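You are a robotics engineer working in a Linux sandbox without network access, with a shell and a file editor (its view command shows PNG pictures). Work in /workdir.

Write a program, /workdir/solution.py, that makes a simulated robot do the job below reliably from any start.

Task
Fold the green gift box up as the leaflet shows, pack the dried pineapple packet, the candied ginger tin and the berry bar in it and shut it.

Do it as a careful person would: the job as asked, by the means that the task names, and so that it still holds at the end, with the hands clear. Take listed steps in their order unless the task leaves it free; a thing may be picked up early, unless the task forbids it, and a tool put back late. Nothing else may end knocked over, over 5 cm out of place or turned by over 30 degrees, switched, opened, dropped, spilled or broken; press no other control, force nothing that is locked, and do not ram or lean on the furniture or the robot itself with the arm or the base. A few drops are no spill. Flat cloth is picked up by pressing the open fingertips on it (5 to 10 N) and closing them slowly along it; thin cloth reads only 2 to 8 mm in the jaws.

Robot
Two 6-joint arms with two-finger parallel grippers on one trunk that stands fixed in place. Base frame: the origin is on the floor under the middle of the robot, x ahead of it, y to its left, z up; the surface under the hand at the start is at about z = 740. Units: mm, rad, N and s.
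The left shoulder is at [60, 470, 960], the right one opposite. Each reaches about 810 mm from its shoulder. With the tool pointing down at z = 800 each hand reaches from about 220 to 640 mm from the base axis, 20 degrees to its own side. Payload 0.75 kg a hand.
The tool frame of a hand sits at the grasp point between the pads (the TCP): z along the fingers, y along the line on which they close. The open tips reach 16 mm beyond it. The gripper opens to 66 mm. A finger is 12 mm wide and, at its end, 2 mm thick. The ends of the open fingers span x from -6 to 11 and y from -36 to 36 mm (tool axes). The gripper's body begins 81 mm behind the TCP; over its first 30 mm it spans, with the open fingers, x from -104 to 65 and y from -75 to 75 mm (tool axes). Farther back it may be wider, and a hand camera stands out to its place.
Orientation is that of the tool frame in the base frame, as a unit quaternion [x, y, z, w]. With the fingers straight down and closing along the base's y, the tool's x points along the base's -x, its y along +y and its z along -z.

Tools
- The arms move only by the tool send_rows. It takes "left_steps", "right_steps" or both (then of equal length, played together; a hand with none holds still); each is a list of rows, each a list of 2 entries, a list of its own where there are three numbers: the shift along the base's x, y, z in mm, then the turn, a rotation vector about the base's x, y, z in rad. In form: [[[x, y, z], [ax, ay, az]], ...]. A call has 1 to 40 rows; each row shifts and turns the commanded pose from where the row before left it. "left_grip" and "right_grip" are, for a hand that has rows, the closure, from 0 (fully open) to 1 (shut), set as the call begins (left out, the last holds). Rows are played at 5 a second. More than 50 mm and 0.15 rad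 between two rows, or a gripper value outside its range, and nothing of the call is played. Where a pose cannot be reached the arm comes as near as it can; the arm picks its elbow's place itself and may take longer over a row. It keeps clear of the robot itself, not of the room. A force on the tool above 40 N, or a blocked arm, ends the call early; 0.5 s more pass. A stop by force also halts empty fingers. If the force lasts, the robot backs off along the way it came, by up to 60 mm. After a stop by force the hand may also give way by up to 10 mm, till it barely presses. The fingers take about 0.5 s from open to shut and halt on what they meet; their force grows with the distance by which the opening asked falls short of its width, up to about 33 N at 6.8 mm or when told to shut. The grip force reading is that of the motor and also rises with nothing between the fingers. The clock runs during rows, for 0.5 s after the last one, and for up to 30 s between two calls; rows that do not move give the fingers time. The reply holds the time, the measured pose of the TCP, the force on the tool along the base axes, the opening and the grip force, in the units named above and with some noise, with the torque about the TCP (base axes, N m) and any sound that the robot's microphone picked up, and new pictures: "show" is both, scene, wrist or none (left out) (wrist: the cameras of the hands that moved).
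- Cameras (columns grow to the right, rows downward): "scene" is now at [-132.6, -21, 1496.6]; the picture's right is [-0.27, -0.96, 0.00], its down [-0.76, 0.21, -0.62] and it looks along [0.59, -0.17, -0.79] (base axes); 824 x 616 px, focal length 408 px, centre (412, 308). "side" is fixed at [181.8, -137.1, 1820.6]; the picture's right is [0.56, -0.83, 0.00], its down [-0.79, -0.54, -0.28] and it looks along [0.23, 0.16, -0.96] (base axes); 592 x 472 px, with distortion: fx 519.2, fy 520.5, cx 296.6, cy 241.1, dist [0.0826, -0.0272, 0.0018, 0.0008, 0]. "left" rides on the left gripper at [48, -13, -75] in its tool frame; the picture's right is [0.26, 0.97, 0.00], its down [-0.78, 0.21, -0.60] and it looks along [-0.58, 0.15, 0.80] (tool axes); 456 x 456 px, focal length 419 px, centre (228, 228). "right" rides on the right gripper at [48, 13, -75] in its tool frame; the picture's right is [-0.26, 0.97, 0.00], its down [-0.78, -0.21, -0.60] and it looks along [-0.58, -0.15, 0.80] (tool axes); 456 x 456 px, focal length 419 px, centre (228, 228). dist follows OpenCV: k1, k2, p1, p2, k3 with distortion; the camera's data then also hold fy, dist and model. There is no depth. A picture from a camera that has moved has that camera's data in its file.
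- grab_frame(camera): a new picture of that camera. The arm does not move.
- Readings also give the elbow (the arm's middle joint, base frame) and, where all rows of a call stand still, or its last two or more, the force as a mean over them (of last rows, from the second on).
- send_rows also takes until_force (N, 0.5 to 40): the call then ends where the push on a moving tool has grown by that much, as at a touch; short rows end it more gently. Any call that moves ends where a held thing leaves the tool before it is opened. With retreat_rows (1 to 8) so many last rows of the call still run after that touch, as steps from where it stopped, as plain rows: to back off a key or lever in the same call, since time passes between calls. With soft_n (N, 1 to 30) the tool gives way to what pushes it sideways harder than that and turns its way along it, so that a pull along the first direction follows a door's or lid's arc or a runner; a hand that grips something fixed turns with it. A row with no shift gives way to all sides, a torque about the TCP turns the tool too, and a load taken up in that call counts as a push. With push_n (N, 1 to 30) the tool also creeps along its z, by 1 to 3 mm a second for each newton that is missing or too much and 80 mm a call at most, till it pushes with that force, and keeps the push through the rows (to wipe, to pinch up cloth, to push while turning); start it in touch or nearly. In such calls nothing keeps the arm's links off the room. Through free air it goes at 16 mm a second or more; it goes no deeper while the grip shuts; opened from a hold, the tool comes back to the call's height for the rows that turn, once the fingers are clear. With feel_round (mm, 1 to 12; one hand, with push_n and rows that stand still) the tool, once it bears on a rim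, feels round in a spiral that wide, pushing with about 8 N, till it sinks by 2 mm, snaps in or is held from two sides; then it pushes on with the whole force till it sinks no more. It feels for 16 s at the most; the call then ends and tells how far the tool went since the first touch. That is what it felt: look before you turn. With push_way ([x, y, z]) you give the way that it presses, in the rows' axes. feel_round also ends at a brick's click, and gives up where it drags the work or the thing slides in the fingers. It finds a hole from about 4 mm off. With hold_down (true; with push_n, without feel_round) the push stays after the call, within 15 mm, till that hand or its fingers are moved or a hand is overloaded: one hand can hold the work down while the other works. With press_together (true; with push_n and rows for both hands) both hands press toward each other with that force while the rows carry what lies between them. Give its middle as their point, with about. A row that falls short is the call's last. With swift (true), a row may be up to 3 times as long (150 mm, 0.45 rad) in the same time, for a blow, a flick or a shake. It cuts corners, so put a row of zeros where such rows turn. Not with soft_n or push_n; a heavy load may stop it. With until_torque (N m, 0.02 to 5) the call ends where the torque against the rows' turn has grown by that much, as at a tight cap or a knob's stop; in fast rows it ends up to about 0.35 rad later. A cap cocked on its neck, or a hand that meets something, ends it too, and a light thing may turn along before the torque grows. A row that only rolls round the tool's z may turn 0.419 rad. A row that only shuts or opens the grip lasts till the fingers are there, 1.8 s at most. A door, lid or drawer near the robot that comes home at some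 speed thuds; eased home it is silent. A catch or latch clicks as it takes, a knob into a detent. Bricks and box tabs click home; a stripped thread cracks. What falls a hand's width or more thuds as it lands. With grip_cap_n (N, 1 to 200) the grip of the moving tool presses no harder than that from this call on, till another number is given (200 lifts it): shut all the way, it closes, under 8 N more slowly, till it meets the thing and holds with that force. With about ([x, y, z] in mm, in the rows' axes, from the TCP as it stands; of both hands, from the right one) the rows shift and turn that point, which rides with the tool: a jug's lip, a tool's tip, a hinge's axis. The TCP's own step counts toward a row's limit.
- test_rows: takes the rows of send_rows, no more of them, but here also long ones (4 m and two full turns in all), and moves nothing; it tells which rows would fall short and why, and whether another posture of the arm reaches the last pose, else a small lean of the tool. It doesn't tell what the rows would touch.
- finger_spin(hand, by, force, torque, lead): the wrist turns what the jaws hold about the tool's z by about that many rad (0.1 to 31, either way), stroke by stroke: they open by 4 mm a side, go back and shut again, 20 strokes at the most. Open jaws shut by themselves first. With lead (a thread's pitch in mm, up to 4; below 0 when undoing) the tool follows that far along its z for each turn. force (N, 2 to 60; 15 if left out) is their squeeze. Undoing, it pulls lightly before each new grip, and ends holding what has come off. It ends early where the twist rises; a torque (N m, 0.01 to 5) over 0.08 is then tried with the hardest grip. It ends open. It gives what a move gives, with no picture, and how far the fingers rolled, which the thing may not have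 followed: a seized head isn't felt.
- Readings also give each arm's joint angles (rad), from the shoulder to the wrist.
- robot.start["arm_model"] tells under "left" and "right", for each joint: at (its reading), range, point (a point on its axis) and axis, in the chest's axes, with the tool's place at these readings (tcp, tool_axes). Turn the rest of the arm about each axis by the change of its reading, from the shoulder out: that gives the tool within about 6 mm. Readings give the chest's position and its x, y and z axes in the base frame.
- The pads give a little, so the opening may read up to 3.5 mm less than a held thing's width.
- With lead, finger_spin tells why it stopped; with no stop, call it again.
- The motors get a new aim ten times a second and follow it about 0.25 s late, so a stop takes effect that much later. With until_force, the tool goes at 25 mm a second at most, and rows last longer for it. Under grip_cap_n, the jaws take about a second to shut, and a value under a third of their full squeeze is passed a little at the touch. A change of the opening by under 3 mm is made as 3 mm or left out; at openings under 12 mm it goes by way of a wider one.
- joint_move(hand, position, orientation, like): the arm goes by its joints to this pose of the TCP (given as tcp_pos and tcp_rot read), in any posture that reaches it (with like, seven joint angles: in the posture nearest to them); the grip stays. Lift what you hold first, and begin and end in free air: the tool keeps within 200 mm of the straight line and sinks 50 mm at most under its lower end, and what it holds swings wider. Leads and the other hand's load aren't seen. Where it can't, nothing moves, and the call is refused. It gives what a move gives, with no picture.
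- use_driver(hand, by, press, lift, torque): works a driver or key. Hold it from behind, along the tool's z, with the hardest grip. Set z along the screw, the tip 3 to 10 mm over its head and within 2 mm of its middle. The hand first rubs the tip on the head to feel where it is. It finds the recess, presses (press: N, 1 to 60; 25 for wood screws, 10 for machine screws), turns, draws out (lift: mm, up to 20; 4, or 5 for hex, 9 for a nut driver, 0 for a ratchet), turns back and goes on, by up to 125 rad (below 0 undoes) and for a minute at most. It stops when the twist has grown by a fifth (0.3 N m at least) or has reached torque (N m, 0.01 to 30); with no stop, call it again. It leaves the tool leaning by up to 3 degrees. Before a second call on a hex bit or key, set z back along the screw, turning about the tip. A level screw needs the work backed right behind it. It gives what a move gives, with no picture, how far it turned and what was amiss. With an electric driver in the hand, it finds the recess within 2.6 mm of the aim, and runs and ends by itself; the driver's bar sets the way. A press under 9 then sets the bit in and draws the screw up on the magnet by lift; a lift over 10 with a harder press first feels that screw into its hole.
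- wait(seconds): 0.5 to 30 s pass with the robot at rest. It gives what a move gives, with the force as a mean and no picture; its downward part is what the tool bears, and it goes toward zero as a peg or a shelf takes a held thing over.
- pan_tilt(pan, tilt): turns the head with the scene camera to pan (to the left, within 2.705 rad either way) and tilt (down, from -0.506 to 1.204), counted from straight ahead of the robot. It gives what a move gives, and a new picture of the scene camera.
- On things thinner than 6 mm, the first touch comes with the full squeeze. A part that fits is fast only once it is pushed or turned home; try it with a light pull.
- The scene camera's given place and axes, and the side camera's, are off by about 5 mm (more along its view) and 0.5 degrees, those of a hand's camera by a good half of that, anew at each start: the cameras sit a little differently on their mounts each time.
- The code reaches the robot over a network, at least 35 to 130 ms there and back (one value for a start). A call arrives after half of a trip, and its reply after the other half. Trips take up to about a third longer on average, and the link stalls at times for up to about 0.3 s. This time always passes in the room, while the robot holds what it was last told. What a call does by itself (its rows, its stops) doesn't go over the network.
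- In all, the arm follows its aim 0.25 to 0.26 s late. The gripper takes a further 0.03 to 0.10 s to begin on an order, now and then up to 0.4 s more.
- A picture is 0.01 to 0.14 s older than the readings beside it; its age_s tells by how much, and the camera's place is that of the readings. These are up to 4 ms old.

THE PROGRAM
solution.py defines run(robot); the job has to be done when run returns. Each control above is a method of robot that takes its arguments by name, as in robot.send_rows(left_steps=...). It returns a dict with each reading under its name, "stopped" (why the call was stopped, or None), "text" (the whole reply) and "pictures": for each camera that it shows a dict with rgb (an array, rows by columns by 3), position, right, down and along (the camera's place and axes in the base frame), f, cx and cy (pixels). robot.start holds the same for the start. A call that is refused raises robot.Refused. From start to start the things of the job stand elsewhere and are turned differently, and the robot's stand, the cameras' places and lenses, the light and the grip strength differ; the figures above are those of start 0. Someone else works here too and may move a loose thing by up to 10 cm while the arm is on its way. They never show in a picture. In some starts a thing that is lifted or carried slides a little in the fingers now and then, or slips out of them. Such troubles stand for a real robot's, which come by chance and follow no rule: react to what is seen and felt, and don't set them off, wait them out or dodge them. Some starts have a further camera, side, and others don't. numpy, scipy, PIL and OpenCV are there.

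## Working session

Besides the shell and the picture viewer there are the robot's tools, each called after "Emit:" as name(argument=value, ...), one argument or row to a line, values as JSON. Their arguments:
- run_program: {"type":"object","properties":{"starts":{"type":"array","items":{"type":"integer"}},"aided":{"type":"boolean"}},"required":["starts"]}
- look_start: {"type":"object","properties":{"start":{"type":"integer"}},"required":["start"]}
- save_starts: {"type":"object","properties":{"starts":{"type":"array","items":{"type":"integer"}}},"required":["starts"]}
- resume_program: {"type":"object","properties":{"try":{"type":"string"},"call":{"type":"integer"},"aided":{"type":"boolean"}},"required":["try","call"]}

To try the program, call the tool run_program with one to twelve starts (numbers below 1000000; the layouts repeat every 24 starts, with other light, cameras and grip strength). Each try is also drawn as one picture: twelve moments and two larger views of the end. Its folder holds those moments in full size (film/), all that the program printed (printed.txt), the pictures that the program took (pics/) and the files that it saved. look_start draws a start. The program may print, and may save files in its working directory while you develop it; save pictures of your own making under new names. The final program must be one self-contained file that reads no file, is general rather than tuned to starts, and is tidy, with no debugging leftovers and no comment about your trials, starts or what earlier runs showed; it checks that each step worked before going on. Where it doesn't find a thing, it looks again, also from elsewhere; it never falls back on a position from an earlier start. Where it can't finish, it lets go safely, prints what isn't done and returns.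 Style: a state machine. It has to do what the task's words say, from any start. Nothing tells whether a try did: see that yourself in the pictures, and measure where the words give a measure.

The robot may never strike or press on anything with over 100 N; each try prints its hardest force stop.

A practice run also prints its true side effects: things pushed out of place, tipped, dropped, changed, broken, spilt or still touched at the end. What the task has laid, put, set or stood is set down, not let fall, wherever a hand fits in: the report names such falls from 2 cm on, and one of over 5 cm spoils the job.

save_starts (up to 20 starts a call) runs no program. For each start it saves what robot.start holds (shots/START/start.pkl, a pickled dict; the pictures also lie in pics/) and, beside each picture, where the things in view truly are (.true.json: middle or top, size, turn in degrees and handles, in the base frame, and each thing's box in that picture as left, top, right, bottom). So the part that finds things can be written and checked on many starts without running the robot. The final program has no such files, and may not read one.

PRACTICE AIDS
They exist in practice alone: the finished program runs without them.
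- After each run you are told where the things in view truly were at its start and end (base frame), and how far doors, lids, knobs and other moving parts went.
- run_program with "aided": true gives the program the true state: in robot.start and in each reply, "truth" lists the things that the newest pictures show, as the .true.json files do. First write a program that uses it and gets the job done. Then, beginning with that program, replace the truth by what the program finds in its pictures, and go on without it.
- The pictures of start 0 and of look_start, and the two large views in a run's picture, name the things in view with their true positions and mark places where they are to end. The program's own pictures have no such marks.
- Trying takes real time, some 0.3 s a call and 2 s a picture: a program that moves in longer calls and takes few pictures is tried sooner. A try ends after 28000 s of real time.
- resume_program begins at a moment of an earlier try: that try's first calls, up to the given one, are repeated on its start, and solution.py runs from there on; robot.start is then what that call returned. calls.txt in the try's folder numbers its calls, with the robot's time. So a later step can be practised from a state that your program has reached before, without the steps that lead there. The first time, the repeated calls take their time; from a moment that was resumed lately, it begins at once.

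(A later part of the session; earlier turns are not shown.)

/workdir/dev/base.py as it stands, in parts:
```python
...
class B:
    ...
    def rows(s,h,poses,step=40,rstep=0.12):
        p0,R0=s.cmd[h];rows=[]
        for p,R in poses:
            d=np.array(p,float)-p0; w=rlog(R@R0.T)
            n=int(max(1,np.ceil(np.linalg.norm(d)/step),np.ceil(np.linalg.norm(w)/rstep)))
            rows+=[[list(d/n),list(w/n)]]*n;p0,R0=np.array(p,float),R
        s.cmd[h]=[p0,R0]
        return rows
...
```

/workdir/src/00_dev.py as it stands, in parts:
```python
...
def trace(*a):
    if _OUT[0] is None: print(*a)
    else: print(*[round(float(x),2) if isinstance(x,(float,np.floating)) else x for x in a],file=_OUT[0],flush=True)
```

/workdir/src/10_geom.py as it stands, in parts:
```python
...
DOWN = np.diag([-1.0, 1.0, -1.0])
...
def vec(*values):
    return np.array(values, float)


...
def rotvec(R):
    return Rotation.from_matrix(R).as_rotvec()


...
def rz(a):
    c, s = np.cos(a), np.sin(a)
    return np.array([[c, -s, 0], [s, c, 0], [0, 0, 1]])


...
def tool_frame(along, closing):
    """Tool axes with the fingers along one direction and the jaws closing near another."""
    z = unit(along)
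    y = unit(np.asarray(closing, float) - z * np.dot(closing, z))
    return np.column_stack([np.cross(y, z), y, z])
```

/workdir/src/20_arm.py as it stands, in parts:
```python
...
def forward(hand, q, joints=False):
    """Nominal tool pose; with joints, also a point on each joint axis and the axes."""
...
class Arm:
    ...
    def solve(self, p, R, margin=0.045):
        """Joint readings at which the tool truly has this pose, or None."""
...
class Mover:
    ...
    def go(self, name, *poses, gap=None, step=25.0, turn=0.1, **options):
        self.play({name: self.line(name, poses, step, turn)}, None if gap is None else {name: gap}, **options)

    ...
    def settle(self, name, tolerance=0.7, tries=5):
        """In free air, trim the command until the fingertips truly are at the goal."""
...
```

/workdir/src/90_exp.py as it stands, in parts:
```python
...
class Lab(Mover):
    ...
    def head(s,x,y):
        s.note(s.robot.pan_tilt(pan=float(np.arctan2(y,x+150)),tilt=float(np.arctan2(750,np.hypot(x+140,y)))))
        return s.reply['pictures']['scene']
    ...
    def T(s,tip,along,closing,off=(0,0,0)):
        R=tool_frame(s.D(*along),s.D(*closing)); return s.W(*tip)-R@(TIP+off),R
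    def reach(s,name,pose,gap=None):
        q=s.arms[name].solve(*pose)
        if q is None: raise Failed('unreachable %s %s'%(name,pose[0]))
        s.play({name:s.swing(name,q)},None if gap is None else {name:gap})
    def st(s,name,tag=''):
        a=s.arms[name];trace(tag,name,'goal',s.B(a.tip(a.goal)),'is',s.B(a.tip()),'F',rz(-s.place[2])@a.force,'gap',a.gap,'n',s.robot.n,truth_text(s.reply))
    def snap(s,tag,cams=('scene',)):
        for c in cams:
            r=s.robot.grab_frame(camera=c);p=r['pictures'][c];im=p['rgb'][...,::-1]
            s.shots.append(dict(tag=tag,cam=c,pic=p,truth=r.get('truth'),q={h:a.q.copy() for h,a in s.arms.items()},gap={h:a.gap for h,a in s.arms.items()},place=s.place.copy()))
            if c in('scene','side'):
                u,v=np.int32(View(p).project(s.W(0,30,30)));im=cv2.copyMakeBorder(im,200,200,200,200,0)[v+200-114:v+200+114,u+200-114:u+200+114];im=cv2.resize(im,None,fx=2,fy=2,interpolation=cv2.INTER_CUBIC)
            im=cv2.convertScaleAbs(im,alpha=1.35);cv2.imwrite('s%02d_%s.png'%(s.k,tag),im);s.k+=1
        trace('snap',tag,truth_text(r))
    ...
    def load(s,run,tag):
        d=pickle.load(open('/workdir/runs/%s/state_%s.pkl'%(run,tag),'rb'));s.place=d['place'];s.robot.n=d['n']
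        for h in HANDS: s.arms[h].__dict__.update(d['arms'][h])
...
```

```bash
cd /workdir; cat src/30_flat.py src/90_exp.py mk.sh last.sh mp.py
```

```text
# ---------------------------------------------------------------- the flat blank

CARD = 1.5
# Right half of the blank's outline. Box frame: origin under the middle of the floor, y toward the lid.
HALF_OUTLINE = np.array([
    (0, -90.2), (3.9, -91.1), (5.9, -92), (9.3, -95.4), (11.2, -101), (83.5, -101), (84.8, -99.5), (105.4, -98),
    (130.3, -83.6), (130.2, -57.4), (125.1, -52), (135.4, -51.9), (136.7, -48.9), (189, -45.8), (189, 45.8),
    (136.7, 48.9), (135.4, 51.9), (125.1, 52), (130.2, 57.4), (130.2, 83.5), (105.4, 97.9), (84.8, 99.5),
    (77.1, 101.8), (90.6, 107.1), (100.6, 115.8), (111.2, 130.4), (119.2, 145.2), (119.2, 181.2), (78.5, 195.5),
    (77.1, 199.9), (73.4, 201.1), (73.2, 224.3), (71.4, 231.8), (66.9, 238.4), (60.6, 242.9), (52.9, 245), (0, 245)])
OUTLINE = np.vstack([HALF_OUTLINE, (HALF_OUTLINE * (-1, 1))[-2:0:-1]])


def along_polygon(corners, step):
    """Evenly spread points on a counter-clockwise polygon, and the outward normals there."""
    points, normals = [], []
    for a, b in zip(corners, np.roll(corners, -1, axis=0)):
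        n = max(1, int(np.linalg.norm(b - a) / step))
        points.append(a + np.outer((np.arange(n) + 0.5) / n, b - a))
        normals.append(np.tile(unit((b[1] - a[1], a[0] - b[0])), (n, 1)))
    return np.vstack(points), np.vstack(normals)


RIM, RIM_NORMALS = along_polygon(OUTLINE, 0.5)
RIM_TREE = cKDTree(RIM)


class View:
    """A picture with the pose of the camera that took it."""

    def __init__(self, picture, pose=None):
        self.picture = picture
        self.at, self.axes = pose or picture_pose(picture)
        self.f, self.centre = picture["f"], vec(picture["cx"], picture["cy"]) - 0.5
        self.image = cv2.GaussianBlur(picture["rgb"].astype(np.float32), (0, 0), 0.8)
        red, green = self.image[..., 0], self.image[..., 1]
        self.greenness = (green - red) / (green + red + 20)

    def project(self, points):
        local = (np.asarray(points, float) - self.at) @ self.axes
        return local[..., :2] / np.maximum(local[..., 2:], 1) * self.f + self.centre

    def rays(self, pixels):
        return np.column_stack([(pixels - self.centre) / self.f, np.ones(len(pixels))])

    def on_level(self, pixels, z, pose=None):
        """Where the pixels' rays meet the level z, and their depths there."""
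        at, axes = pose or (self.at, self.axes)
        rays = self.rays(pixels) @ axes.T
        depth = (z - at[2]) / np.minimum(rays[:, 2], -1e-3)
        return at[:2] + rays[:, :2] * depth[:, None], depth

    def from_above(self, image, corner, size, scale, z):
        """The image on the level z, as a map whose rows run along y and whose columns run along x."""
        x, y = np.meshgrid(corner[0] + scale * np.arange(size[0]), corner[1] + scale * np.arange(size[1]))
        pixels = self.project(np.dstack([x, y, np.full(x.shape, z)])).astype(np.float32)
        return cv2.remap(image, pixels[..., 0], pixels[..., 1], cv2.INTER_LINEAR)

    def card_mask(self):
        mask = (self.greenness > 0.08) & (self.image[..., 1] > 1.12 * self.image[..., 2])
        return cv2.morphologyEx(mask.astype(np.uint8), cv2.MORPH_OPEN, np.ones((3, 3)))

    def wood_mask(self):
        mask = (self.greenness < -0.04) & (self.image[..., 0] > 1.3 * self.image[..., 2]) & (self.image[..., 0] > 55)
        return cv2.morphologyEx(mask.astype(np.uint8), cv2.MORPH_OPEN, np.ones((3, 3)))

    def card_border(self):
        """Sub-pixel points where green card meets the wooden table."""
        contours = [c[:, 0] for c in cv2.findContours(self.card_mask(), cv2.RETR_EXTERNAL, cv2.CHAIN_APPROX_NONE)[0]
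                    if len(c) > 60]
        if not contours:
            return np.zeros((0, 2))
        u, v = np.vstack(contours).T
        height, width = self.greenness.shape
        keep = cv2.dilate(self.wood_mask(), np.ones((9, 9)))[v, u] > 0
        keep &= (u > 3) & (v > 3) & (u < width - 4) & (v < height - 4)
        u, v = u[keep], v[keep]
        normals = -np.column_stack([cv2.Sobel(self.greenness, -1, 1, 0, ksize=5)[v, u],
                                    cv2.Sobel(self.greenness, -1, 0, 1, ksize=5)[v, u]])
        normals /= np.linalg.norm(normals, axis=1, keepdims=True) + 1e-9
        pixels, shifts = np.column_stack([u, v]), np.arange(-4, 4.01, 0.25)
        profile = sample(self.image[..., 1] - self.image[..., 0], pixels[:, None] + normals[:, None] * shifts[:, None])
        profile, good = profile - (profile[:, :1] + profile[:, -1:]) / 2, (profile[:, 0] > 5) & (profile[:, -1] < -5)
        k, i = np.argmax(profile < 0, axis=1).clip(1), np.arange(len(pixels))
        shift = shifts[k - 1] + 0.25 * profile[i, k - 1] / (profile[i, k - 1] - profile[i, k] + 1e-9)
        return (pixels + normals * shift.clip(-4, 4)[:, None])[good]


def sample(image, pixels):
    return map_coordinates(image, [pixels[..., 1], pixels[..., 0]], order=1, mode="nearest")


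def to_local(points, place):
    """Table points in the frame that a place (x, y, yaw) sets."""
    return (points - place[:2]) @ rz(place[2])[:2, :2]


def to_table(points, place):
    return np.asarray(points) @ rz(place[2])[:2, :2].T + place[:2]


def fit_outline(seen, start, prior, scales):
    """Match border points to the blank's outline. seen(x) gives them in the box frame, with their pixel weights."""
    x = np.array(start, float)
    for scale in scales:
        near = RIM_TREE.query(seen(x)[0])[1]

        def misses(y):
            points, weight = seen(y)
            return np.r_[((points - RIM[near]) * RIM_NORMALS[near]).sum(1) * weight, prior(y) * min(scale, 1)]

        x = least_squares(misses, x, loss="cauchy", f_scale=scale, max_nfev=6, x_scale="jac").x
    points, weight = seen(x)
    return x, RIM_TREE.query(points)[0] * weight


def find_blank(view):
    """Place (x, y, yaw) of the flat blank in a scene picture, or None."""
    corner, size, scale = vec(0, -750), (200, 310), 4.0
    card, wood = (view.from_above(mask.astype(np.float32), corner, size, scale, TABLE)
                  for mask in (view.card_mask(), view.wood_mask()))
    evidence, best = cv2.copyMakeBorder(card - wood, 70, 70, 70, 70, cv2.BORDER_CONSTANT), (0, None)
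    for yaw in np.arange(0, 360, 3) * DEG:
        shape = np.zeros((141, 141), np.float32)
        cv2.fillPoly(shape, [np.int32(np.round(to_table(OUTLINE, vec(0, 0, yaw)) / scale + 70))], 1)
        _, score, _, where = cv2.minMaxLoc(cv2.matchTemplate(evidence, shape / shape.sum(), cv2.TM_CCORR))
        if score > best[0]:
            best = score, np.r_[corner + scale * np.array(where), yaw]
    if best[0] < 0.55:
        return None
    points, depth = view.on_level(view.card_border(), TABLE + CARD)
    near = RIM_TREE.query(to_local(points, best[1]))[0] < 20
    if near.sum() < 150:
        return None
    place, misses = fit_outline(lambda x: (to_local(points[near], x), view.f / depth[near]), best[1],
                                lambda x: x[:0], (4, 3, 2, 1, 1))
    return np.r_[place[:2], wrap(place[2])] if np.mean(misses < 2.5) > 0.7 else None


def shifted(pose, x):
    """A camera pose moved by x[:3] and turned by x[3:]."""
    return pose[0] + x[:3], rot(x[3:]) @ pose[1]


def locate_camera(view, border, place, size):
    """True camera pose from the blank's border, and the border points that agree with it."""
    def seen(x):
        points, depth = view.on_level(border, TABLE + CARD, shifted((view.at, view.axes), x))
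        return to_local(points, place), view.f / depth.clip(100)

    x, misses = fit_outline(seen, np.zeros(6), lambda x: x / size, (50, 30, 20, 15, 10, 7, 5, 3, 2, 1, 1))
    return shifted((view.at, view.axes), x), misses < 1.5


def finger_edges(arm, image, gap):
    """Points on the fingers' silhouettes in a brightness image: for each, its finger, its edge and its pixel."""
    f, centre = image["f"], vec(image["cx"], image["cy"]) - 0.5
    at, axes = arm.camera_in_tool()
    found = []
    for side in (-1, 1):
        local = (finger_corners(gap, side) - at) @ axes
        pixels = local[:, :2] / local[:, 2:] * f + centre
        hull = ConvexHull(pixels).vertices
        for a, b in zip(hull, np.roll(hull, -1)):
            length = np.linalg.norm(pixels[b] - pixels[a])
            if min(a, b) > 3 or length < 20:
                continue
            way = (pixels[b] - pixels[a]) / length
            normal = vec(way[1], -way[0])
            along = np.arange(7, length - 7, 2.0) if max(a, b) < 4 else np.arange(12, 130, 4.0)
            line = pixels[a] + np.outer(along, way) if a < 4 else pixels[b] - np.outer(along, way)
            line = line[(line.min(1) > 12) & (line.max(1) < 2 * centre[0] - 12)]
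            found.append((side, a, b, line, normal))
    return found


def finger_points(arm, views, gap):
    """Silhouette points of the open fingers, from pictures with changing backgrounds."""
    brightness = np.mean([view.image[..., 1] for view in views], axis=0)
    change = cv2.GaussianBlur(np.log(brightness + 10), (0, 0), 0.5)
    found = []
    edges = finger_edges(arm, views[0].picture, gap)
    for side in (-1, 1):
        own = [edge for edge in edges if edge[0] == side]
        line = np.vstack([edge[3] for edge in own])
        normal = np.vstack([np.tile(edge[4], (len(edge[3]), 1)) for edge in own])
        grid = np.mgrid[-30:31, -30:31].reshape(2, -1).T[:, None]
        step = sample(change, line + 3 * normal + grid) - sample(change, line - 3 * normal + grid)
        offset = grid[np.argmax(np.minimum(step, 0.5).mean(1))]
        shifts = np.arange(-6, 6.01, 0.25)
        for _, a, b, line, normal in own:
            slope = np.gradient(sample(brightness, (line + offset)[:, None] + np.outer(shifts, normal)), axis=1)
            weight = np.maximum(slope - 0.5 * slope.max(1, keepdims=True), 0) + 1e-9
            found.append((side, a, b, line + offset + np.outer(weight @ shifts / weight.sum(1), normal)))
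    return found


def finger_misses(arm, error, points, view, gap):
    at, axes = arm.camera_in_tool(error)
    misses = []
    for side, a, b, pixels in points:
        local = (finger_corners(gap, side)[[a, b]] - at) @ axes
        ends = local[:, :2] / local[:, 2:] * view.f + view.centre
        way = unit(ends[1] - ends[0])
        misses.append((pixels - ends[0]) @ vec(way[1], -way[0]))
    return np.concatenate(misses)


def calibrate(arm, pictures, place):
    """Fit an arm's errors to pictures of the flat blank and of its own fingers. Tells whether they agree."""
    views = [View(picture, arm.camera(picture)) for picture in pictures]
    fingers = finger_points(arm, views, arm.gap)
    shots = []
    for view in views:
        border = view.card_border()
        border = border[::max(1, len(border) // 250)]
        if len(border) < 80:
            continue
        pose, good = locate_camera(view, border, place, np.r_[[12] * 3, [4 * DEG] * 3])
        if good.mean() > 0.7:
            border = border[good][::2]
            near = RIM_TREE.query(to_local(view.on_level(border, TABLE + CARD, pose)[0], place))[1]
            shots.append((view, border, near))
    if len(shots) < 5:
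        return False

    def misses(x):
        error, out = x * arm.ERROR_SIZE, []
        for view, border, near in shots:
            points, depth = view.on_level(border, TABLE + CARD, arm.camera(view.picture, error))
            out.append(((to_local(points, place) - RIM[near]) * RIM_NORMALS[near]).sum(1) * view.f / depth)
        return np.r_[np.concatenate(out), finger_misses(arm, error, fingers, views[0], arm.gap), x]

    x = least_squares(misses, arm.error / arm.ERROR_SIZE, loss="soft_l1", f_scale=3, max_nfev=12).x
    fit = least_squares(misses, x, loss="cauchy", max_nfev=12)
    arm.error = fit.x * arm.ERROR_SIZE
    trace("calib", arm.name, len(shots), np.median(abs(fit.fun)), np.mean(abs(fit.fun) < 1.5), np.median(abs(finger_misses(arm, arm.error, fingers, views[0], arm.gap))), fit.x)
    return np.mean(abs(fit.fun) < 1.5) > 0.85


# ---- experiment helpers
SHORT={'front wall':'F','back wall':'B','lid':'Lid','tuck flap':'Tk'}
for s_,c_ in (('left','l'),('right','r')):
    for a_,b_ in (('front ear','FE'),('back ear','BE'),('outer wall','O'),('wall top','T'),('inner wall','I'),('lid wing','W')): SHORT[s_+' '+a_]=c_+b_
def truth_text(r):
    out=[]
    for t in r.get('truth',[]):
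        n=t['name']
        if n=='green gift box': out.append('box%s yaw%s tilt%s'%(t['centre'],t['yaw'],t['tilt']))
        elif n.startswith('green') and 'now' in t: out.append('%s=%.0f'%(SHORT[n[15:]],t['now']))
    return ' '.join(sorted(out))
class Spy:
    def __init__(s,robot): s.robot=robot; s.start=robot.start; s.Refused=robot.Refused; s.n=0; s.last=robot.start; s.keys=set(robot.start)
    def __getattr__(s,name):
        f=getattr(s.robot,name)
        def call(**k):
            r=f(**k); s.last=r
            if name not in('grab_frame','test_rows'): s.n+=1
            for line in r['text'].split('\n'):
                if line.split(':')[0] not in s.keys and 'joints allow' not in line and 'mean force' not in line and name!='grab_frame': trace('   TEXT',line)
            return r
        return call
class Lab(Mover):
    def __init__(s,robot):
        _OUT[0]=open('out.txt','w'); super().__init__(Spy(robot)); s.k=0; s.place=None; s.shots=[]
    def park(s,name):
        a=s.arms[name]; p,R=a.pose()
        if p[2]<930: s.go(name,(vec(p[0],p[1],930)-30*R[:,2]*vec(1,1,0),R))
        s.play({name:s.swing(name,a.solve(vec(270,400*a.side,1030),DOWN))})
    def head(s,x,y):
        s.note(s.robot.pan_tilt(pan=float(np.arctan2(y,x+150)),tilt=float(np.arctan2(750,np.hypot(x+140,y)))))
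        return s.reply['pictures']['scene']
    def calib(s,name,place):
        a=s.arms[name];rng=np.random.default_rng(3);pics=[];at,axes=a.camera_in_tool()
        for yaw,lean in ((-1.1,0.0),(-.6,.6),(0,0.1),(.5,.6),(1.1,0.1),(.7,.4),(0,.7),(-.6,.2)):
            for _ in range(300):
                R=rot(np.r_[rng.normal(0,.15,2)+vec(-lean*a.side,0),0])@rz(yaw+rng.normal(0,.1))@DOWN
                tg=np.r_[to_table(rng.uniform(-1,1,2)*(90,50),place),TABLE]
                p=tg-(R@axes)[:,2]*rng.uniform(240,400)-R@at;q=a.solve(p,R,.1)
                if q is not None and p[2]>860 and 240<p[0]<520 and (R@axes)[2,2]<-.6: break
            else: continue
            s.play({name:s.swing(name,q)},{name:OPEN},rest=2,show='wrist');pics.append(s.reply['pictures'][name])
        return calibrate(a,pics,place)
    def setup(s):
        for h in HANDS: s.park(h); s.synchronise(h)
        s.place=find_blank(View(s.head(380,-50)));trace('place',s.place,truth_text(s.reply))
        for h in HANDS: s.calib(h,s.place); s.park(h)
    def W(s,x,y,z): return np.r_[to_table(vec(x,y),s.place),TABLE+z]
    def D(s,x,y,z): return rz(s.place[2])@vec(x,y,z)
    def B(s,p): return np.r_[to_local(p[:2],s.place),p[2]-TABLE]
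    def T(s,tip,along,closing,off=(0,0,0)):
        R=tool_frame(s.D(*along),s.D(*closing)); return s.W(*tip)-R@(TIP+off),R
    def reach(s,name,pose,gap=None):
        q=s.arms[name].solve(*pose)
        if q is None: raise Failed('unreachable %s %s'%(name,pose[0]))
        s.play({name:s.swing(name,q)},None if gap is None else {name:gap})
    def st(s,name,tag=''):
        a=s.arms[name];trace(tag,name,'goal',s.B(a.tip(a.goal)),'is',s.B(a.tip()),'F',rz(-s.place[2])@a.force,'gap',a.gap,'n',s.robot.n,truth_text(s.reply))
    def snap(s,tag,cams=('scene',)):
        for c in cams:
            r=s.robot.grab_frame(camera=c);p=r['pictures'][c];im=p['rgb'][...,::-1]
            s.shots.append(dict(tag=tag,cam=c,pic=p,truth=r.get('truth'),q={h:a.q.copy() for h,a in s.arms.items()},gap={h:a.gap for h,a in s.arms.items()},place=s.place.copy()))
            if c in('scene','side'):
                u,v=np.int32(View(p).project(s.W(0,30,30)));im=cv2.copyMakeBorder(im,200,200,200,200,0)[v+200-114:v+200+114,u+200-114:u+200+114];im=cv2.resize(im,None,fx=2,fy=2,interpolation=cv2.INTER_CUBIC)
            im=cv2.convertScaleAbs(im,alpha=1.35);cv2.imwrite('s%02d_%s.png'%(s.k,tag),im);s.k+=1
        trace('snap',tag,truth_text(r))
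    def keep(s,tag):
        pickle.dump(dict(arms={h:dict(a.__dict__) for h,a in s.arms.items()},place=s.place,n=s.robot.n),open('state_%s.pkl'%tag,'wb'));trace('KEEP',tag,'call',s.robot.n)
    def load(s,run,tag):
        d=pickle.load(open('/workdir/runs/%s/state_%s.pkl'%(run,tag),'rb'));s.place=d['place'];s.robot.n=d['n']
        for h in HANDS: s.arms[h].__dict__.update(d['arms'][h])
def run(robot):
    if 'left' not in robot.start.get('pictures',{}) or 'right' not in robot.start['pictures']:
        robot.start['pictures']={h:robot.grab_frame(camera=h)['pictures'][h] for h in HANDS}
    s=Lab(robot)
    try: exp(s)
    except Exception:
        import traceback; trace(traceback.format_exc())
    pickle.dump(dict(shots=s.shots,arms={h:dict(a.__dict__) for h,a in s.arms.items()}),open('shots.pkl','wb'))
#!/bin/bash
# mk.sh  : builds solution.py from src + experiment on stdin
cd /workdir; cat src/[0-4]*.py src/90_exp.py - > solution.py; python3 -m py_compile solution.py
#!/bin/bash
cd /workdir; D=${2:-$(ls -d runs/* | tail -1)}; echo $D; cut -c1-260 $D/out.txt
rm -f v/a.png; ls $D/s[0-9]*.png >/dev/null 2>&1 && python3 mp.py v/a.png 4 ${1:-0.8} 0 $D/s[0-9]*.png
import sys,cv2,numpy as np
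# mp.py out cols scale rot files...
out=sys.argv[1];cols=int(sys.argv[2]);sc=float(sys.argv[3]);rot=int(sys.argv[4])
ims=[]
for f in sys.argv[5:]:
    im=cv2.imread(f)
    if rot: im=im[::-1,::-1].copy()
    im=cv2.resize(im,None,fx=sc,fy=sc,interpolation=cv2.INTER_CUBIC if sc>1 else cv2.INTER_AREA)
    cv2.putText(im,f.split('/')[-1][:-4],(5,18),0,0.6,(0,255,255),2)
    ims.append(im)
H=max(i.shape[0] for i in ims);W=max(i.shape[1] for i in ims)
ims=[cv2.copyMakeBorder(i,0,H-i.shape[0],0,W-i.shape[1],0) for i in ims]
while len(ims)%cols: ims.append(np.zeros_like(ims[0]))
cv2.imwrite(out,np.vstack([np.hstack(ims[i:i+cols]) for i in range(0,len(ims),cols)]))
```

```bash
cd /workdir; ls shots/12 shots/12/pics runs/007_start12 v | head -100; python3 -c "
import json
d=json.load(open('shots/12/pics/000_scene.true.json'))
print(json.dumps(d)[:6000])"
```

```text
runs/007_start12:
calls.txt
film
film.png
out.txt
pics
printed.txt
shots.pkl
solution.py
state_cal.pkl

shots/12:
pics
start.pkl

shots/12/pics:
000_left.json
000_left.png
000_left.true.json
000_right.json
000_right.png
000_right.true.json
000_scene.json
000_scene.png
000_scene.true.json
000_side.json
000_side.png
000_side.true.json

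v:
a.png
b.png
fits.pkl
m0.png
m1.png
m2.png
mosaic.npy
pts.npy
{"time_s": 0.0, "things": [{"name": "green gift box", "centre": [368.0, 4.0, 741.0], "size": [171.0, 102.0, 2.0], "yaw": -112.0, "tilt": 0, "foot_top_z": [740.0, 742.0], "box": [470, 293, 542, 355]}, {"name": "dried pineapple packet", "centre": [271.0, 241.0, 753.0], "size": [36.0, 74.0, 26.0], "yaw": 171.0, "tilt": 0, "foot_top_z": [740.0, 766.0], "box": [399, 297, 428, 324]}, {"name": "green gift box inside", "top": [371.0, 3.0, 742.0], "size": [132.0, 76.0], "yaw": -112.0}, {"name": "candied ginger tin", "centre": [461.0, 250.0, 753.0], "size": [44.0, 44.0, 26.0], "yaw": 5.0, "tilt": 0, "foot_top_z": [740.0, 766.0], "box": [433, 255, 448, 271]}, {"name": "berry bar", "centre": [565.0, 259.0, 750.0], "size": [30.0, 76.0, 20.0], "yaw": 122.0, "tilt": 0, "foot_top_z": [740.0, 760.0], "box": [445, 231, 458, 252]}, {"name": "lamp post", "centre": [531.0, 348.0, 835.0], "size": [14.0, 14.0, 170.0], "yaw": -90.0, "tilt": 0, "foot_top_z": [750.0, 920.0], "box": [420, 193, 427, 234]}, {"name": "lamp post", "centre": [531.0, 402.0, 835.0], "size": [14.0, 14.0, 170.0], "yaw": -90.0, "tilt": 0, "foot_top_z": [750.0, 920.0], "box": [405, 187, 410, 228]}, {"name": "green gift box right outer wall", "centre": [326.0, -99.0, 741.0], "moves": "turns", "axis": [-0.93, 0.37, 0.0], "pivot": [336.0, -76.0, 741.0], "now": -0.0, "shut_open": [90.0, 0.0], "box": [518, 333, 558, 369]}, {"name": "kale marker", "centre": [415.0, 375.0, 775.0], "size": [24.0, 3.0, 46.0], "yaw": -90.0, "tilt": 0, "foot_top_z": [752.0, 798.0], "box": [393, 247, 401, 258]}, {"name": "basil marker", "centre": [465.0, 375.0, 775.0], "size": [24.0, 3.0, 46.0], "yaw": -90.0, "tilt": 0, "foot_top_z": [752.0, 798.0], "box": [401, 236, 408, 247]}, {"name": "green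 gift box right wall top", "centre": [316.0, -124.0, 741.0], "moves": "turns", "axis": [-0.93, 0.37, 0.0], "pivot": [317.0, -122.0, 741.0], "now": -0.0, "shut_open": [90.0, 0.0], "box": [534, 346, 559, 370]}, {"name": "green gift box back wall", "centre": [438.0, -24.0, 741.0], "moves": "turns", "axis": [-0.37, -0.93, 0.0], "pivot": [415.0, -15.0, 741.0], "now": -0.0, "shut_open": [90.0, 0.0], "box": [496, 284, 553, 332]}, {"name": "green gift box right back ear", "centre": [398.0, -121.0, 741.0], "handles": [[388.0, -136.0, 741.0]], "moves": "turns", "axis": [-0.93, 0.37, 0.0], "pivot": [408.0, -102.0, 741.0], "now": 0.0, "shut_open": [90.0, 0.0], "box": [542, 322, 563, 343]}, {"name": "green gift box front wall", "centre": [297.0, 32.0, 741.0], "moves": "turns", "axis": [0.37, 0.93, 0.0], "pivot": [320.0, 23.0, 741.0], "now": 0.0, "shut_open": [90.0, 0.0], "box": [458, 312, 517, 366]}, {"name": "green gift box right front ear", "centre": [259.0, -66.0, 741.0], "handles": [[257.0, -84.0, 741.0]], "moves": "turns", "axis": [-0.93, 0.37, 0.0], "pivot": [266.0, -45.0, 741.0], "now": -0.0, "shut_open": [90.0, 0.0], "box": [505, 355, 530, 375]}, {"name": "chard marker", "centre": [365.0, 375.0, 775.0], "size": [24.0, 3.0, 46.0], "yaw": -90.0, "tilt": 0, "foot_top_z": [752.0, 798.0], "box": [384, 258, 392, 269]}]}
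```

Emit:
look_start(
  start=12,
)

```text
time_s: 0.0
left_tcp_pos: [435.9, 340.7, 1061.1]
left_tcp_rot: [0.001, 1.0, 0.003, -0.007]
left_ft_force: [1.1, -0.7, -0.2]
left_torque: [-0.01, -0.03, -0.02]
left_finger_gap: 66.0
left_finger_force: 0.0
left_joint angles: [0.332, 0.14, 0.0, 1.389, 0.0, 1.627, 0.328]
left_elbow: [155.0, 437.0, 1249.1]
right_tcp_pos: [349.7, -42.4, 1021.2]
right_tcp_rot: [-0.002, 1.0, -0.007, -0.004]
right_ft_force: [-0.6, 0.3, 0.3]
right_torque: [-0.03, 0.01, 0.01]
right_finger_gap: 66.0
right_finger_force: 0.2
right_joint angles: [0.976, 0.63, 0.0, 0.761, 0.0, 1.768, 0.97]
right_elbow: [185.8, -284.0, 1167.0]
chest position: [-0.2, -0.0, 960.1]
chest axes: [[1.0, 0.0, 0.0], [0.0, 1.0, 0.0], [0.0, 0.0, 1.0]]
head pan, tilt: [0.49, 0.998]
pictures: runs/009_start12/pics/000_scene.png, runs/009_start12/pics/000_right.png, runs/009_start12/pics/000_left.png, runs/009_start12/pics/000_side.png
```

View /workdir/runs/009_start12/pics/000_scene.png

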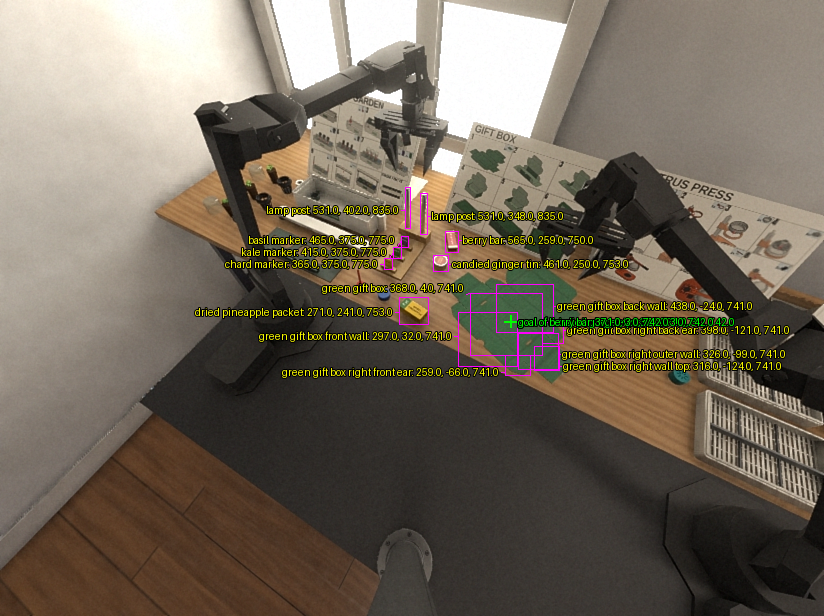

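View /workdir/runs/009_start12/pics/000_side.png

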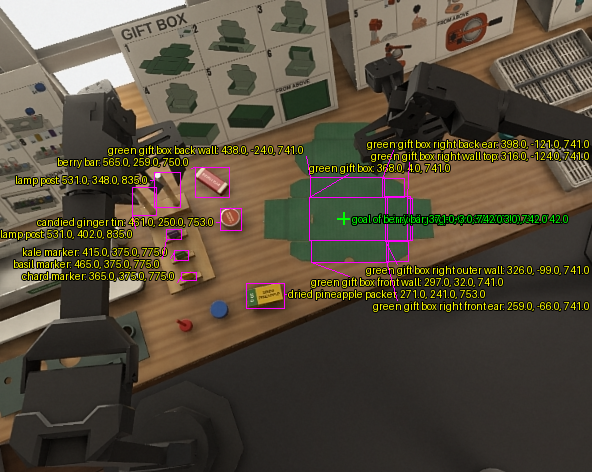

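```bash
cd /workdir; ./mk.sh <<'E'
def exp(s):
    s.load('007_start12','cal')
    L,R='left','right'
    s.head(380,-30)
    # left holds the floor
    al=(0.45,0,-0.9)
    s.reach(L,s.T((-30,0,40),al,(0,1,0)),gap=0); s.settle(L)
    s.go(L,s.T((-30,0,-4),al,(0,1,0)),step=10); s.st(L,'hold')
    # right scrapes the front wall
    ar=(-0.35,0.6,-0.72)
    ar=(0,0.64,-0.77)
    cl=(0,1,0)
    for c in (cl,(0,-1,0)):
        print(c,s.arms[R].solve(*s.T((50,-112,30),ar,c)))
    c=cl if s.arms[R].solve(*s.T((50,-112,30),ar,cl)) is not None else (0,-1,0)
    s.reach(R,s.T((50,-110,30),ar,c),gap=0); s.settle(R); s.st(R,'above')
    s.go(R,s.T((50,-110,-2),ar,c),step=8); s.st(R,'down')
    for y in (-105,-102,-99,-97):
        s.go(R,s.T((50,y,-2),ar,c),step=2); s.st(R,'in')
    s.snap('a',('side',))
    for z in (0,2,4,6,9,12):
        s.go(R,s.T((50,-97,z),ar,c),step=2); s.st(R,'up')
    s.snap('b',('side','scene'))
E
```

```text
(no output)
```

Emit:
resume_program(
  try="007_start12",
  call=25,
  aided=true,
)

```text
start 12: the program ran to its end; ended at 130 s after 29 calls; force stops 0; side effects: giftbox is still touched; picture: runs/010_start12/film.png
truly, at the start (base frame, mm): green gift box middle [368.0, 4.0, 741.0], turned -112.0 degrees; dried pineapple packet middle [271.0, 241.0, 753.0], turned 171.0 degrees; green gift box inside top [371.0, 3.0, 742.0], turned -112.0 degrees; candied ginger tin middle [461.0, 250.0, 753.0], turned 5.0 degrees; berry bar middle [565.0, 259.0, 750.0], turned 122.0 degrees; lamp post middle [531.0, 348.0, 835.0], turned -90.0 degrees; lamp post middle [531.0, 402.0, 835.0], turned -90.0 degrees; green gift box right outer wall middle [326.0, -99.0, 741.0], turned to -0.0 degrees (shut 90.0, open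 0.0); kale marker middle [415.0, 375.0, 775.0], turned -90.0 degrees; basil marker middle [465.0, 375.0, 775.0], turned -90.0 degrees; green gift box right wall top middle [316.0, -124.0, 741.0], turned to -0.0 degrees (shut 90.0, open 0.0); green gift box back wall middle [438.0, -24.0, 741.0], turned to -0.0 degrees (shut 90.0, open 0.0); green gift box right back ear middle [398.0, -121.0, 741.0], turned to 0.0 degrees (shut 90.0, open 0.0); green gift box front wall middle [297.0, 32.0, 741.0], turned to 0.0 degrees (shut 90.0, open 0.0); green gift box right front ear middle [259.0, -66.0, 741.0], turned to -0.0 degrees (shut 90.0, open 0.0); chard marker middle [365.0, 375.0, 775.0], turned -90.0 degrees
truly, at the end (base frame, mm): green gift box middle [371.0, -1.0, 741.0], turned -112.0 degrees; dried pineapple packet middle [271.0, 241.0, 753.0], turned 171.0 degrees; green gift box inside top [375.0, -2.0, 742.0], turned -112.0 degrees; candied ginger tin middle [461.0, 250.0, 753.0], turned 5.0 degrees; berry bar middle [565.0, 259.0, 750.0], turned 122.0 degrees; green gift box left outer wall middle [412.0, 103.0, 741.0], turned to 0.0 degrees (shut 90.0, open 0.0); green gift box back wall middle [442.0, -29.0, 741.0], turned to 0.0 degrees (shut 90.0, open 0.0); green gift box front wall middle [301.0, 27.0, 741.0], turned to 0.1 degrees (shut 90.0, open 0.0); green gift box left wall top middle [422.0, 128.0, 741.0], turned to -0.0 degrees (shut 90.0, open 0.0); green gift box left front ear middle [341.0, 125.0, 741.0], turned to 0.0 degrees (shut 90.0, open 0.0); green gift box right front ear middle [263.0, -71.0, 741.0], turned to -0.0 degrees (shut 90.0, open 0.0); green gift box left inner wall middle [432.0, 153.0, 741.0], turned to -0.0 degrees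 (shut 90.0, open 0.0); green gift box right outer wall middle [330.0, -104.0, 741.0], turned to 0.0 degrees (shut 90.0, open 0.0); green gift box lid middle [511.0, -56.0, 741.0], turned to -0.0 degrees (shut 90.0, open 0.0); green gift box right wall top middle [320.0, -129.0, 741.0], turned to -0.0 degrees (shut 90.0, open 0.0); green gift box right back ear middle [401.0, -126.0, 741.0], turned to 0.0 degrees (shut 90.0, open 0.0)
truly, parts that move: green gift box right outer wall turns from 90 (shut) to 0 (open) degrees: -0 at the start, -0 to -0 on the way, 0 at the end; green gift box right wall top turns from 90 (shut) to 0 (open) degrees: -0 at the start, -0 to -0 on the way, -0 at the end; green gift box back wall turns from 90 (shut) to 0 (open) degrees: -0 at the start, -0 to -0 on the way, 0 at the end; green gift box right back ear turns from 90 (shut) to 0 (open) degrees: 0 at the start, 0 to 0 on the way, 0 at the end; green gift box front wall turns from 90 (shut) to 0 (open) degrees: 0 at the start, 0 to 0.1 on the way, 0.1 at the end; green gift box right front ear turns from 90 (shut) to 0 (open) degrees: -0 at the start, -0 to -0 on the way, -0 at the end; green gift box left outer wall turns from 90 (shut) to 0 (open) degrees: -0 at the start, -0 to -0 on the way, 0 at the end; green gift box left front ear turns from 90 (shut) to 0 (open) degrees: -0 at the start, -0 to -0 on the way, 0 at the end
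(0, 1, 0) [ 1.46  0.89  1.28 -0.69  1.27 -2.57]
(0, -1, 0) [ 1.46  0.9   1.24 -0.69  1.28  0.55]
```

```bash
cd /workdir; ./last.sh 1
```

```text
runs/010_start12
hold left goal [-29.84  -0.1   -4.  ] is [-28.76   4.62   4.16] F [-3.48 -5.21  8.8 ] gap 0.0 n 31 B=0 F=0 Lid=-0 box[370.0, 1.0, 741.0] yaw-112.0 tilt0 lBE=0 lFE=0 lI=-0 lO=0 lT=-0 rBE=0 rFE=0 rO=0
   TEXT right hand out of reach, approached as far as the arm can: row 11 (row 11: the arm would meet the robot's body; short by 9.0 mm and 0.07 rad)
   TEXT right hand out of reach, approached as far as the arm can: row 1 (row 1: the arm would meet the robot's body; short by 19.0 mm and 0.122 rad)
   TEXT right hand out of reach, approached as far as the arm can: row 1 (row 1: the arm would meet the robot's body; short by 19.0 mm and 0.122 rad)
   TEXT right hand out of reach, approached as far as the arm can: row 1 (row 1: the arm would meet the robot's body; short by 19.0 mm and 0.122 rad)
   TEXT right hand out of reach, approached as far as the arm can: row 1 (row 1: the arm would meet the robot's body; short by 19.0 mm and 0.122 rad)
   TEXT right hand out of reach, approached as far as the arm can: row 1 (row 1: the arm would meet the robot's body; short by 19.0 mm and 0.122 rad)
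above right goal [  50. -110.   30.] is [ 65.07 -67.61  63.29] F [3.08 0.4  1.5 ] gap 0.0 n 38 B=0 F=0 box[371.0, 0.0, 741.0] yaw-112.0 tilt0 lBE=0 lFE=0 lI=-0 lO=0 lT=-0 rFE=-0 rI=-0 rO=0 rT=-0
   TEXT right hand out of reach, approached as far as the arm can: row 1 (row 1: the arm would meet the robot's body; short by 10.0 mm and 0.0 rad)
down right goal [  50.   -110.12   -2.  ] is [ 64.93 -67.65  63.29] F [2.92 0.01 1.2 ] gap 0.0 n 39 B=0 F=0 box[371.0, 0.0, 741.0] yaw-112.0 tilt0 lBE=0 lFE=0 lI=-0 lO=0 lT=-0 rFE=-0 rI=-0 rO=0 rT=-0
in right goal [  50. -105.   -2.] is [ 55.1  -69.31  74.8 ] F [3.86 0.07 0.6 ] gap 0.0 n 40 B=0 F=0 Lid=-0 box[371.0, 0.0, 741.0] yaw-112.0 tilt0 lBE=0 lFE=0 lI=-0 lO=0 lT=-0 rFE=-0 rO=0 rT=-0
in right goal [  50. -102.   -2.] is [ 53.29 -67.91  75.58] F [4.32 0.8  0.6 ] gap 0.0 n 41 B=0 F=0 Lid=-0 box[371.0, 0.0, 741.0] yaw-112.0 tilt0 lBE=0 lFE=0 lI=-0 lO=0 lT=-0 rFE=-0 rO=0 rT=-0
in right goal [ 50. -99.  -2.] is [ 52.21 -64.83  75.85] F [4.56 0.47 1.1 ] gap 0.0 n 42 B=0 F=0 Lid=-0 box[371.0, 0.0, 741.0] yaw-112.0 tilt0 lBE=0 lFE=0 lI=-0 lO=0 lT=-0 rFE=-0 rO=0 rT=-0
in right goal [ 50. -97.  -2.] is [ 51.76 -62.53  74.85] F [4.72 1.4  1.3 ] gap 0.0 n 43 B=0 F=0 Lid=-0 box[371.0, 0.0, 741.0] yaw-112.0 tilt0 lBE=0 lFE=0 lI=-0 lO=0 lT=-0 rFE=-0 rO=0 rT=-0
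snap a B=0 F=0 Lid=-0 box[371.0, 0.0, 741.0] yaw-112.0 tilt0 lBE=0 lFE=0 lI=-0 lO=0 lT=-0 rFE=-0 rO=0 rT=-0
up right goal [ 50.   -96.99  -0.  ] is [ 52.31 -62.24  76.47] F [ 1.39  0.57 -0.1 ] gap 0.0 n 44 B=0 F=0 Lid=-0 box[371.0, 0.0, 741.0] yaw-112.0 tilt0 lBE=0 lFE=0 lI=-0 lO=0 lT=-0 rFE=-0 rO=0 rT=-0
up right goal [ 50.   -96.98   2.  ] is [ 51.18 -62.35  78.29] F [4.37 1.47 0.1 ] gap 0.0 n 45 B=0 F=0 Lid=-0 box[371.0, 0.0, 741.0] yaw-112.0 tilt0 lBE=0 lFE=0 lI=-0 lO=0 lT=-0 rFE=-0 rO=0 rT=-0
up right goal [ 50.   -96.98   4.  ] is [ 50.26 -61.94  80.21] F [3.74 0.89 0.3 ] gap 0.0 n 46 B=0 F=0 Lid=-0 box[371.0, 0.0, 741.0] yaw-112.0 tilt0 lBE=0 lFE=0 lI=-0 lO=0 lT=-0 rFE=-0 rO=0 rT=-0
up right goal [ 50.   -96.97   6.  ] is [ 50.19 -61.55  81.23] F [2.83 1.27 0.7 ] gap 0.0 n 47 B=0 F=0 Lid=-0 box[371.0, 0.0, 741.0] yaw-112.0 tilt0 lBE=0 lFE=0 lI=-0 lO=0 lT=-0 rFE=-0 rO=0 rT=-0
up right goal [ 50.   -96.96   9.  ] is [ 50.39 -61.59  82.54] F [ 2.37  0.54 -0.7 ] gap 0.0 n 48 B=0 F=0 Lid=-0 box[371.0, -1.0, 741.0] yaw-112.0 tilt0 lBE=0 lFE=0 lI=-0 lO=0 lT=-0 rFE=-0 rO=0 rT=-0
up right goal [ 50.   -96.94  12.  ] is [ 47.89 -61.93  87.87] F [3.88 0.3  0.1 ] gap 0.0 n 49 B=0 F=0 Lid=-0 box[371.0, -1.0, 741.0] yaw-112.0 tilt0 lBE=0 lFE=0 lI=-0 lO=0 lT=-0 rFE=-0 rO=0 rT=-0
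snap b B=0 F=0 Lid=-0 box[371.0, -1.0, 741.0] yaw-112.0 tilt0 lFE=0 lI=-0 lO=0 lT=-0 rBE=0 rFE=-0 rO=0 rT=-0
```

View /workdir/runs/010_start12/film.png

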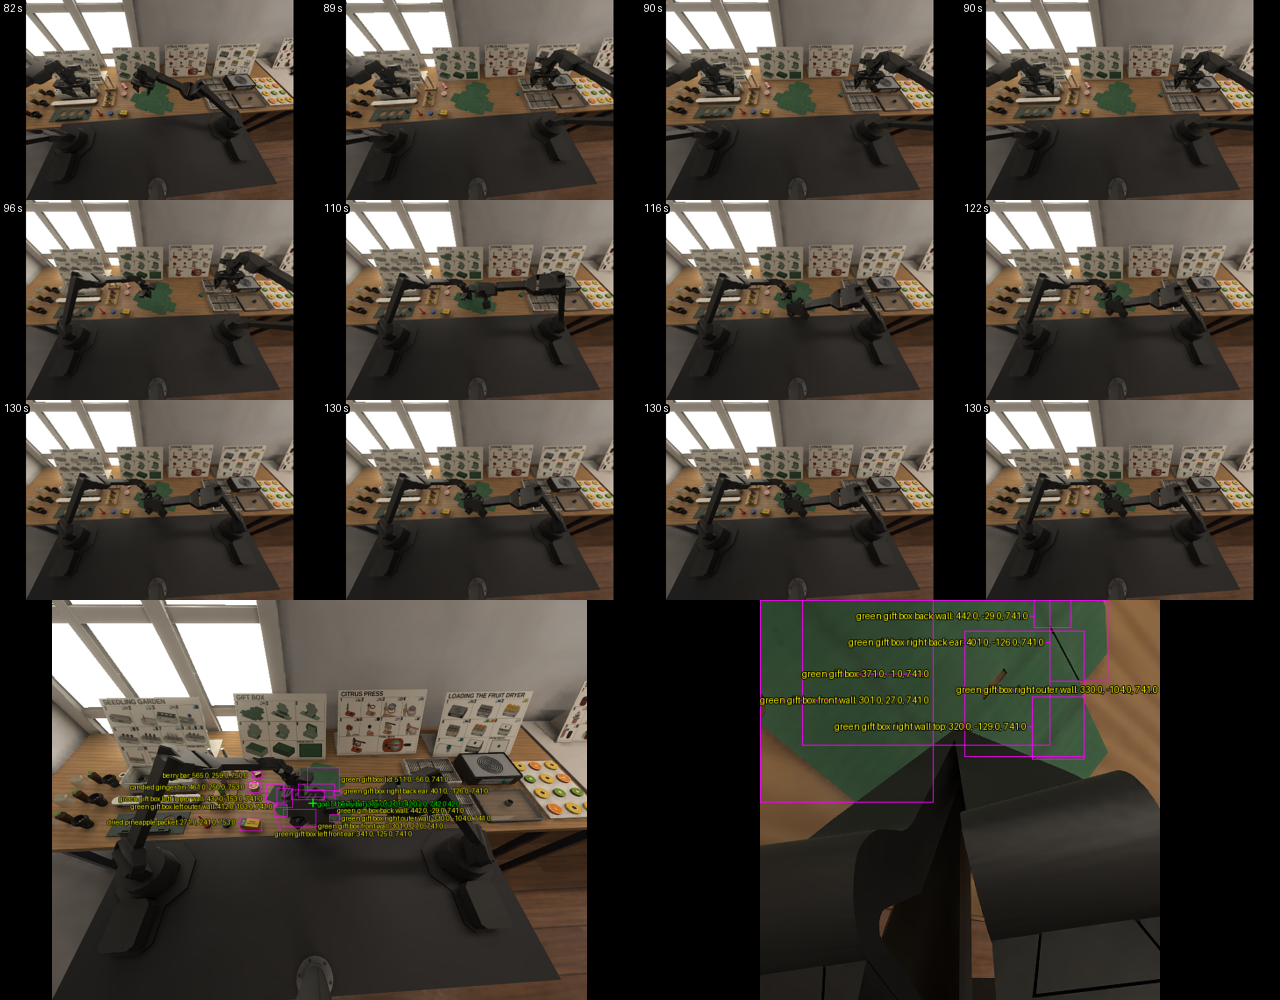

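```bash
cd /workdir; ./mk.sh <<'E'
def probe(s,name,poses):
    a=s.arms[name];p0,R0=forward(name,a.command);rows=[]
    for p,R in poses:
        rows.append([(p-p0).tolist(),rotvec(R@R0.T).tolist()]);p0,R0=p,R
    r=s.robot.robot.test_rows(**{name+'_steps':rows})
    return r
def exp(s):
    s.load('007_start12','cal')
    L,R='left','right'
    Rt=tool_frame((0.64,0,-0.77),(0,1,0))
    r=probe(s,R,[(vec(400,-200,850),Rt),(vec(400,-50,850),Rt),(vec(400,0,790),Rt),(vec(300,0,790),Rt),(vec(250,0,790),Rt),(vec(200,0,790),Rt),(vec(100,0,790),Rt)])
    trace(r)
    for tag,Rt in (('down',DOWN),('down90',rz(1.57)@DOWN),('tilt',tool_frame((0.64,0,-0.77),(0,1,0))),('tilt90',tool_frame((0.64,0,-0.77),(-1,0,0)))):
        for y in (0,-100,-200):
            for z in (760,850):
                r=probe(s,R,[(vec(370,-200,850),Rt),(vec(370,y,z),Rt),(vec(70,y,z),Rt)])
                trace(tag,y,z,r['text'][:250].replace('\n',' | '))
E
```

```text
(no output)
```

Emit:
resume_program(
  try="007_start12",
  call=25,
  aided=true,
)

```text
start 12: the program ran to its end; ended at 92 s after 27 calls; force stops 0; side effects: none; picture: runs/011_start12/film.png
truly, at the start (base frame, mm): green gift box middle [368.0, 4.0, 741.0], turned -112.0 degrees; dried pineapple packet middle [271.0, 241.0, 753.0], turned 171.0 degrees; green gift box inside top [371.0, 3.0, 742.0], turned -112.0 degrees; candied ginger tin middle [461.0, 250.0, 753.0], turned 5.0 degrees; berry bar middle [565.0, 259.0, 750.0], turned 122.0 degrees; lamp post middle [531.0, 348.0, 835.0], turned -90.0 degrees; lamp post middle [531.0, 402.0, 835.0], turned -90.0 degrees; green gift box right outer wall middle [326.0, -99.0, 741.0], turned to -0.0 degrees (shut 90.0, open 0.0); kale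 marker middle [415.0, 375.0, 775.0], turned -90.0 degrees; basil marker middle [465.0, 375.0, 775.0], turned -90.0 degrees; green gift box right wall top middle [316.0, -124.0, 741.0], turned to -0.0 degrees (shut 90.0, open 0.0); green gift box back wall middle [438.0, -24.0, 741.0], turned to -0.0 degrees (shut 90.0, open 0.0); green gift box right back ear middle [398.0, -121.0, 741.0], turned to 0.0 degrees (shut 90.0, open 0.0); green gift box front wall middle [297.0, 32.0, 741.0], turned to 0.0 degrees (shut 90.0, open 0.0); green gift box right front ear middle [259.0, -66.0, 741.0], turned to -0.0 degrees (shut 90.0, open 0.0); chard marker middle [365.0, 375.0, 775.0], turned -90.0 degrees
truly, at the end (base frame, mm): green gift box middle [368.0, 4.0, 741.0], turned -112.0 degrees; dried pineapple packet middle [271.0, 241.0, 753.0], turned 171.0 degrees; green gift box inside top [371.0, 3.0, 742.0], turned -112.0 degrees; candied ginger tin middle [461.0, 250.0, 753.0], turned 5.0 degrees; berry bar middle [565.0, 259.0, 750.0], turned 122.0 degrees; level float middle [275.0, 415.0, 781.0], turned -90.0 degrees; chard marker middle [365.0, 375.0, 775.0], turned -90.0 degrees; filler cap middle [280.0, 340.0, 749.0], turned -90.0 degrees; kale marker middle [415.0, 375.0, 775.0], turned -90.0 degrees; vent cap middle [420.0, -425.0, 750.0], turned -90.0 degrees; basil marker middle [465.0, 375.0, 775.0], turned -90.0 degrees; lamp post middle [531.0, 402.0, 835.0], turned -90.0 degrees; drying tray middle [322.0, -590.0, 756.0], turned -90.0 degrees; lamp post middle [531.0, 348.0, 835.0], turned -90.0 degrees; parts holder middle [450.0, 375.0, 758.0], turned -90.0 degrees; garden deck middle [295.0, 650.0, 751.0], turned -90.0 degrees
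truly, parts that move: green gift box right outer wall turns from 90 (shut) to 0 (open) degrees: -0 at the start, -0 to -0 on the way, -0 at the end; green gift box right wall top turns from 90 (shut) to 0 (open) degrees: -0 at the start, -0 to -0 on the way, -0 at the end; green gift box back wall turns from 90 (shut) to 0 (open) degrees: -0 at the start, -0 to -0 on the way, -0 at the end; green gift box right back ear turns from 90 (shut) to 0 (open) degrees: 0 at the start, 0 to 0 on the way, 0 at the end; green gift box front wall turns from 90 (shut) to 0 (open) degrees: 0 at the start, 0 to 0 on the way, 0 at the end; green gift box right front ear turns from 90 (shut) to 0 (open) degrees: -0 at the start, -0 to -0 on the way, -0 at the end
```

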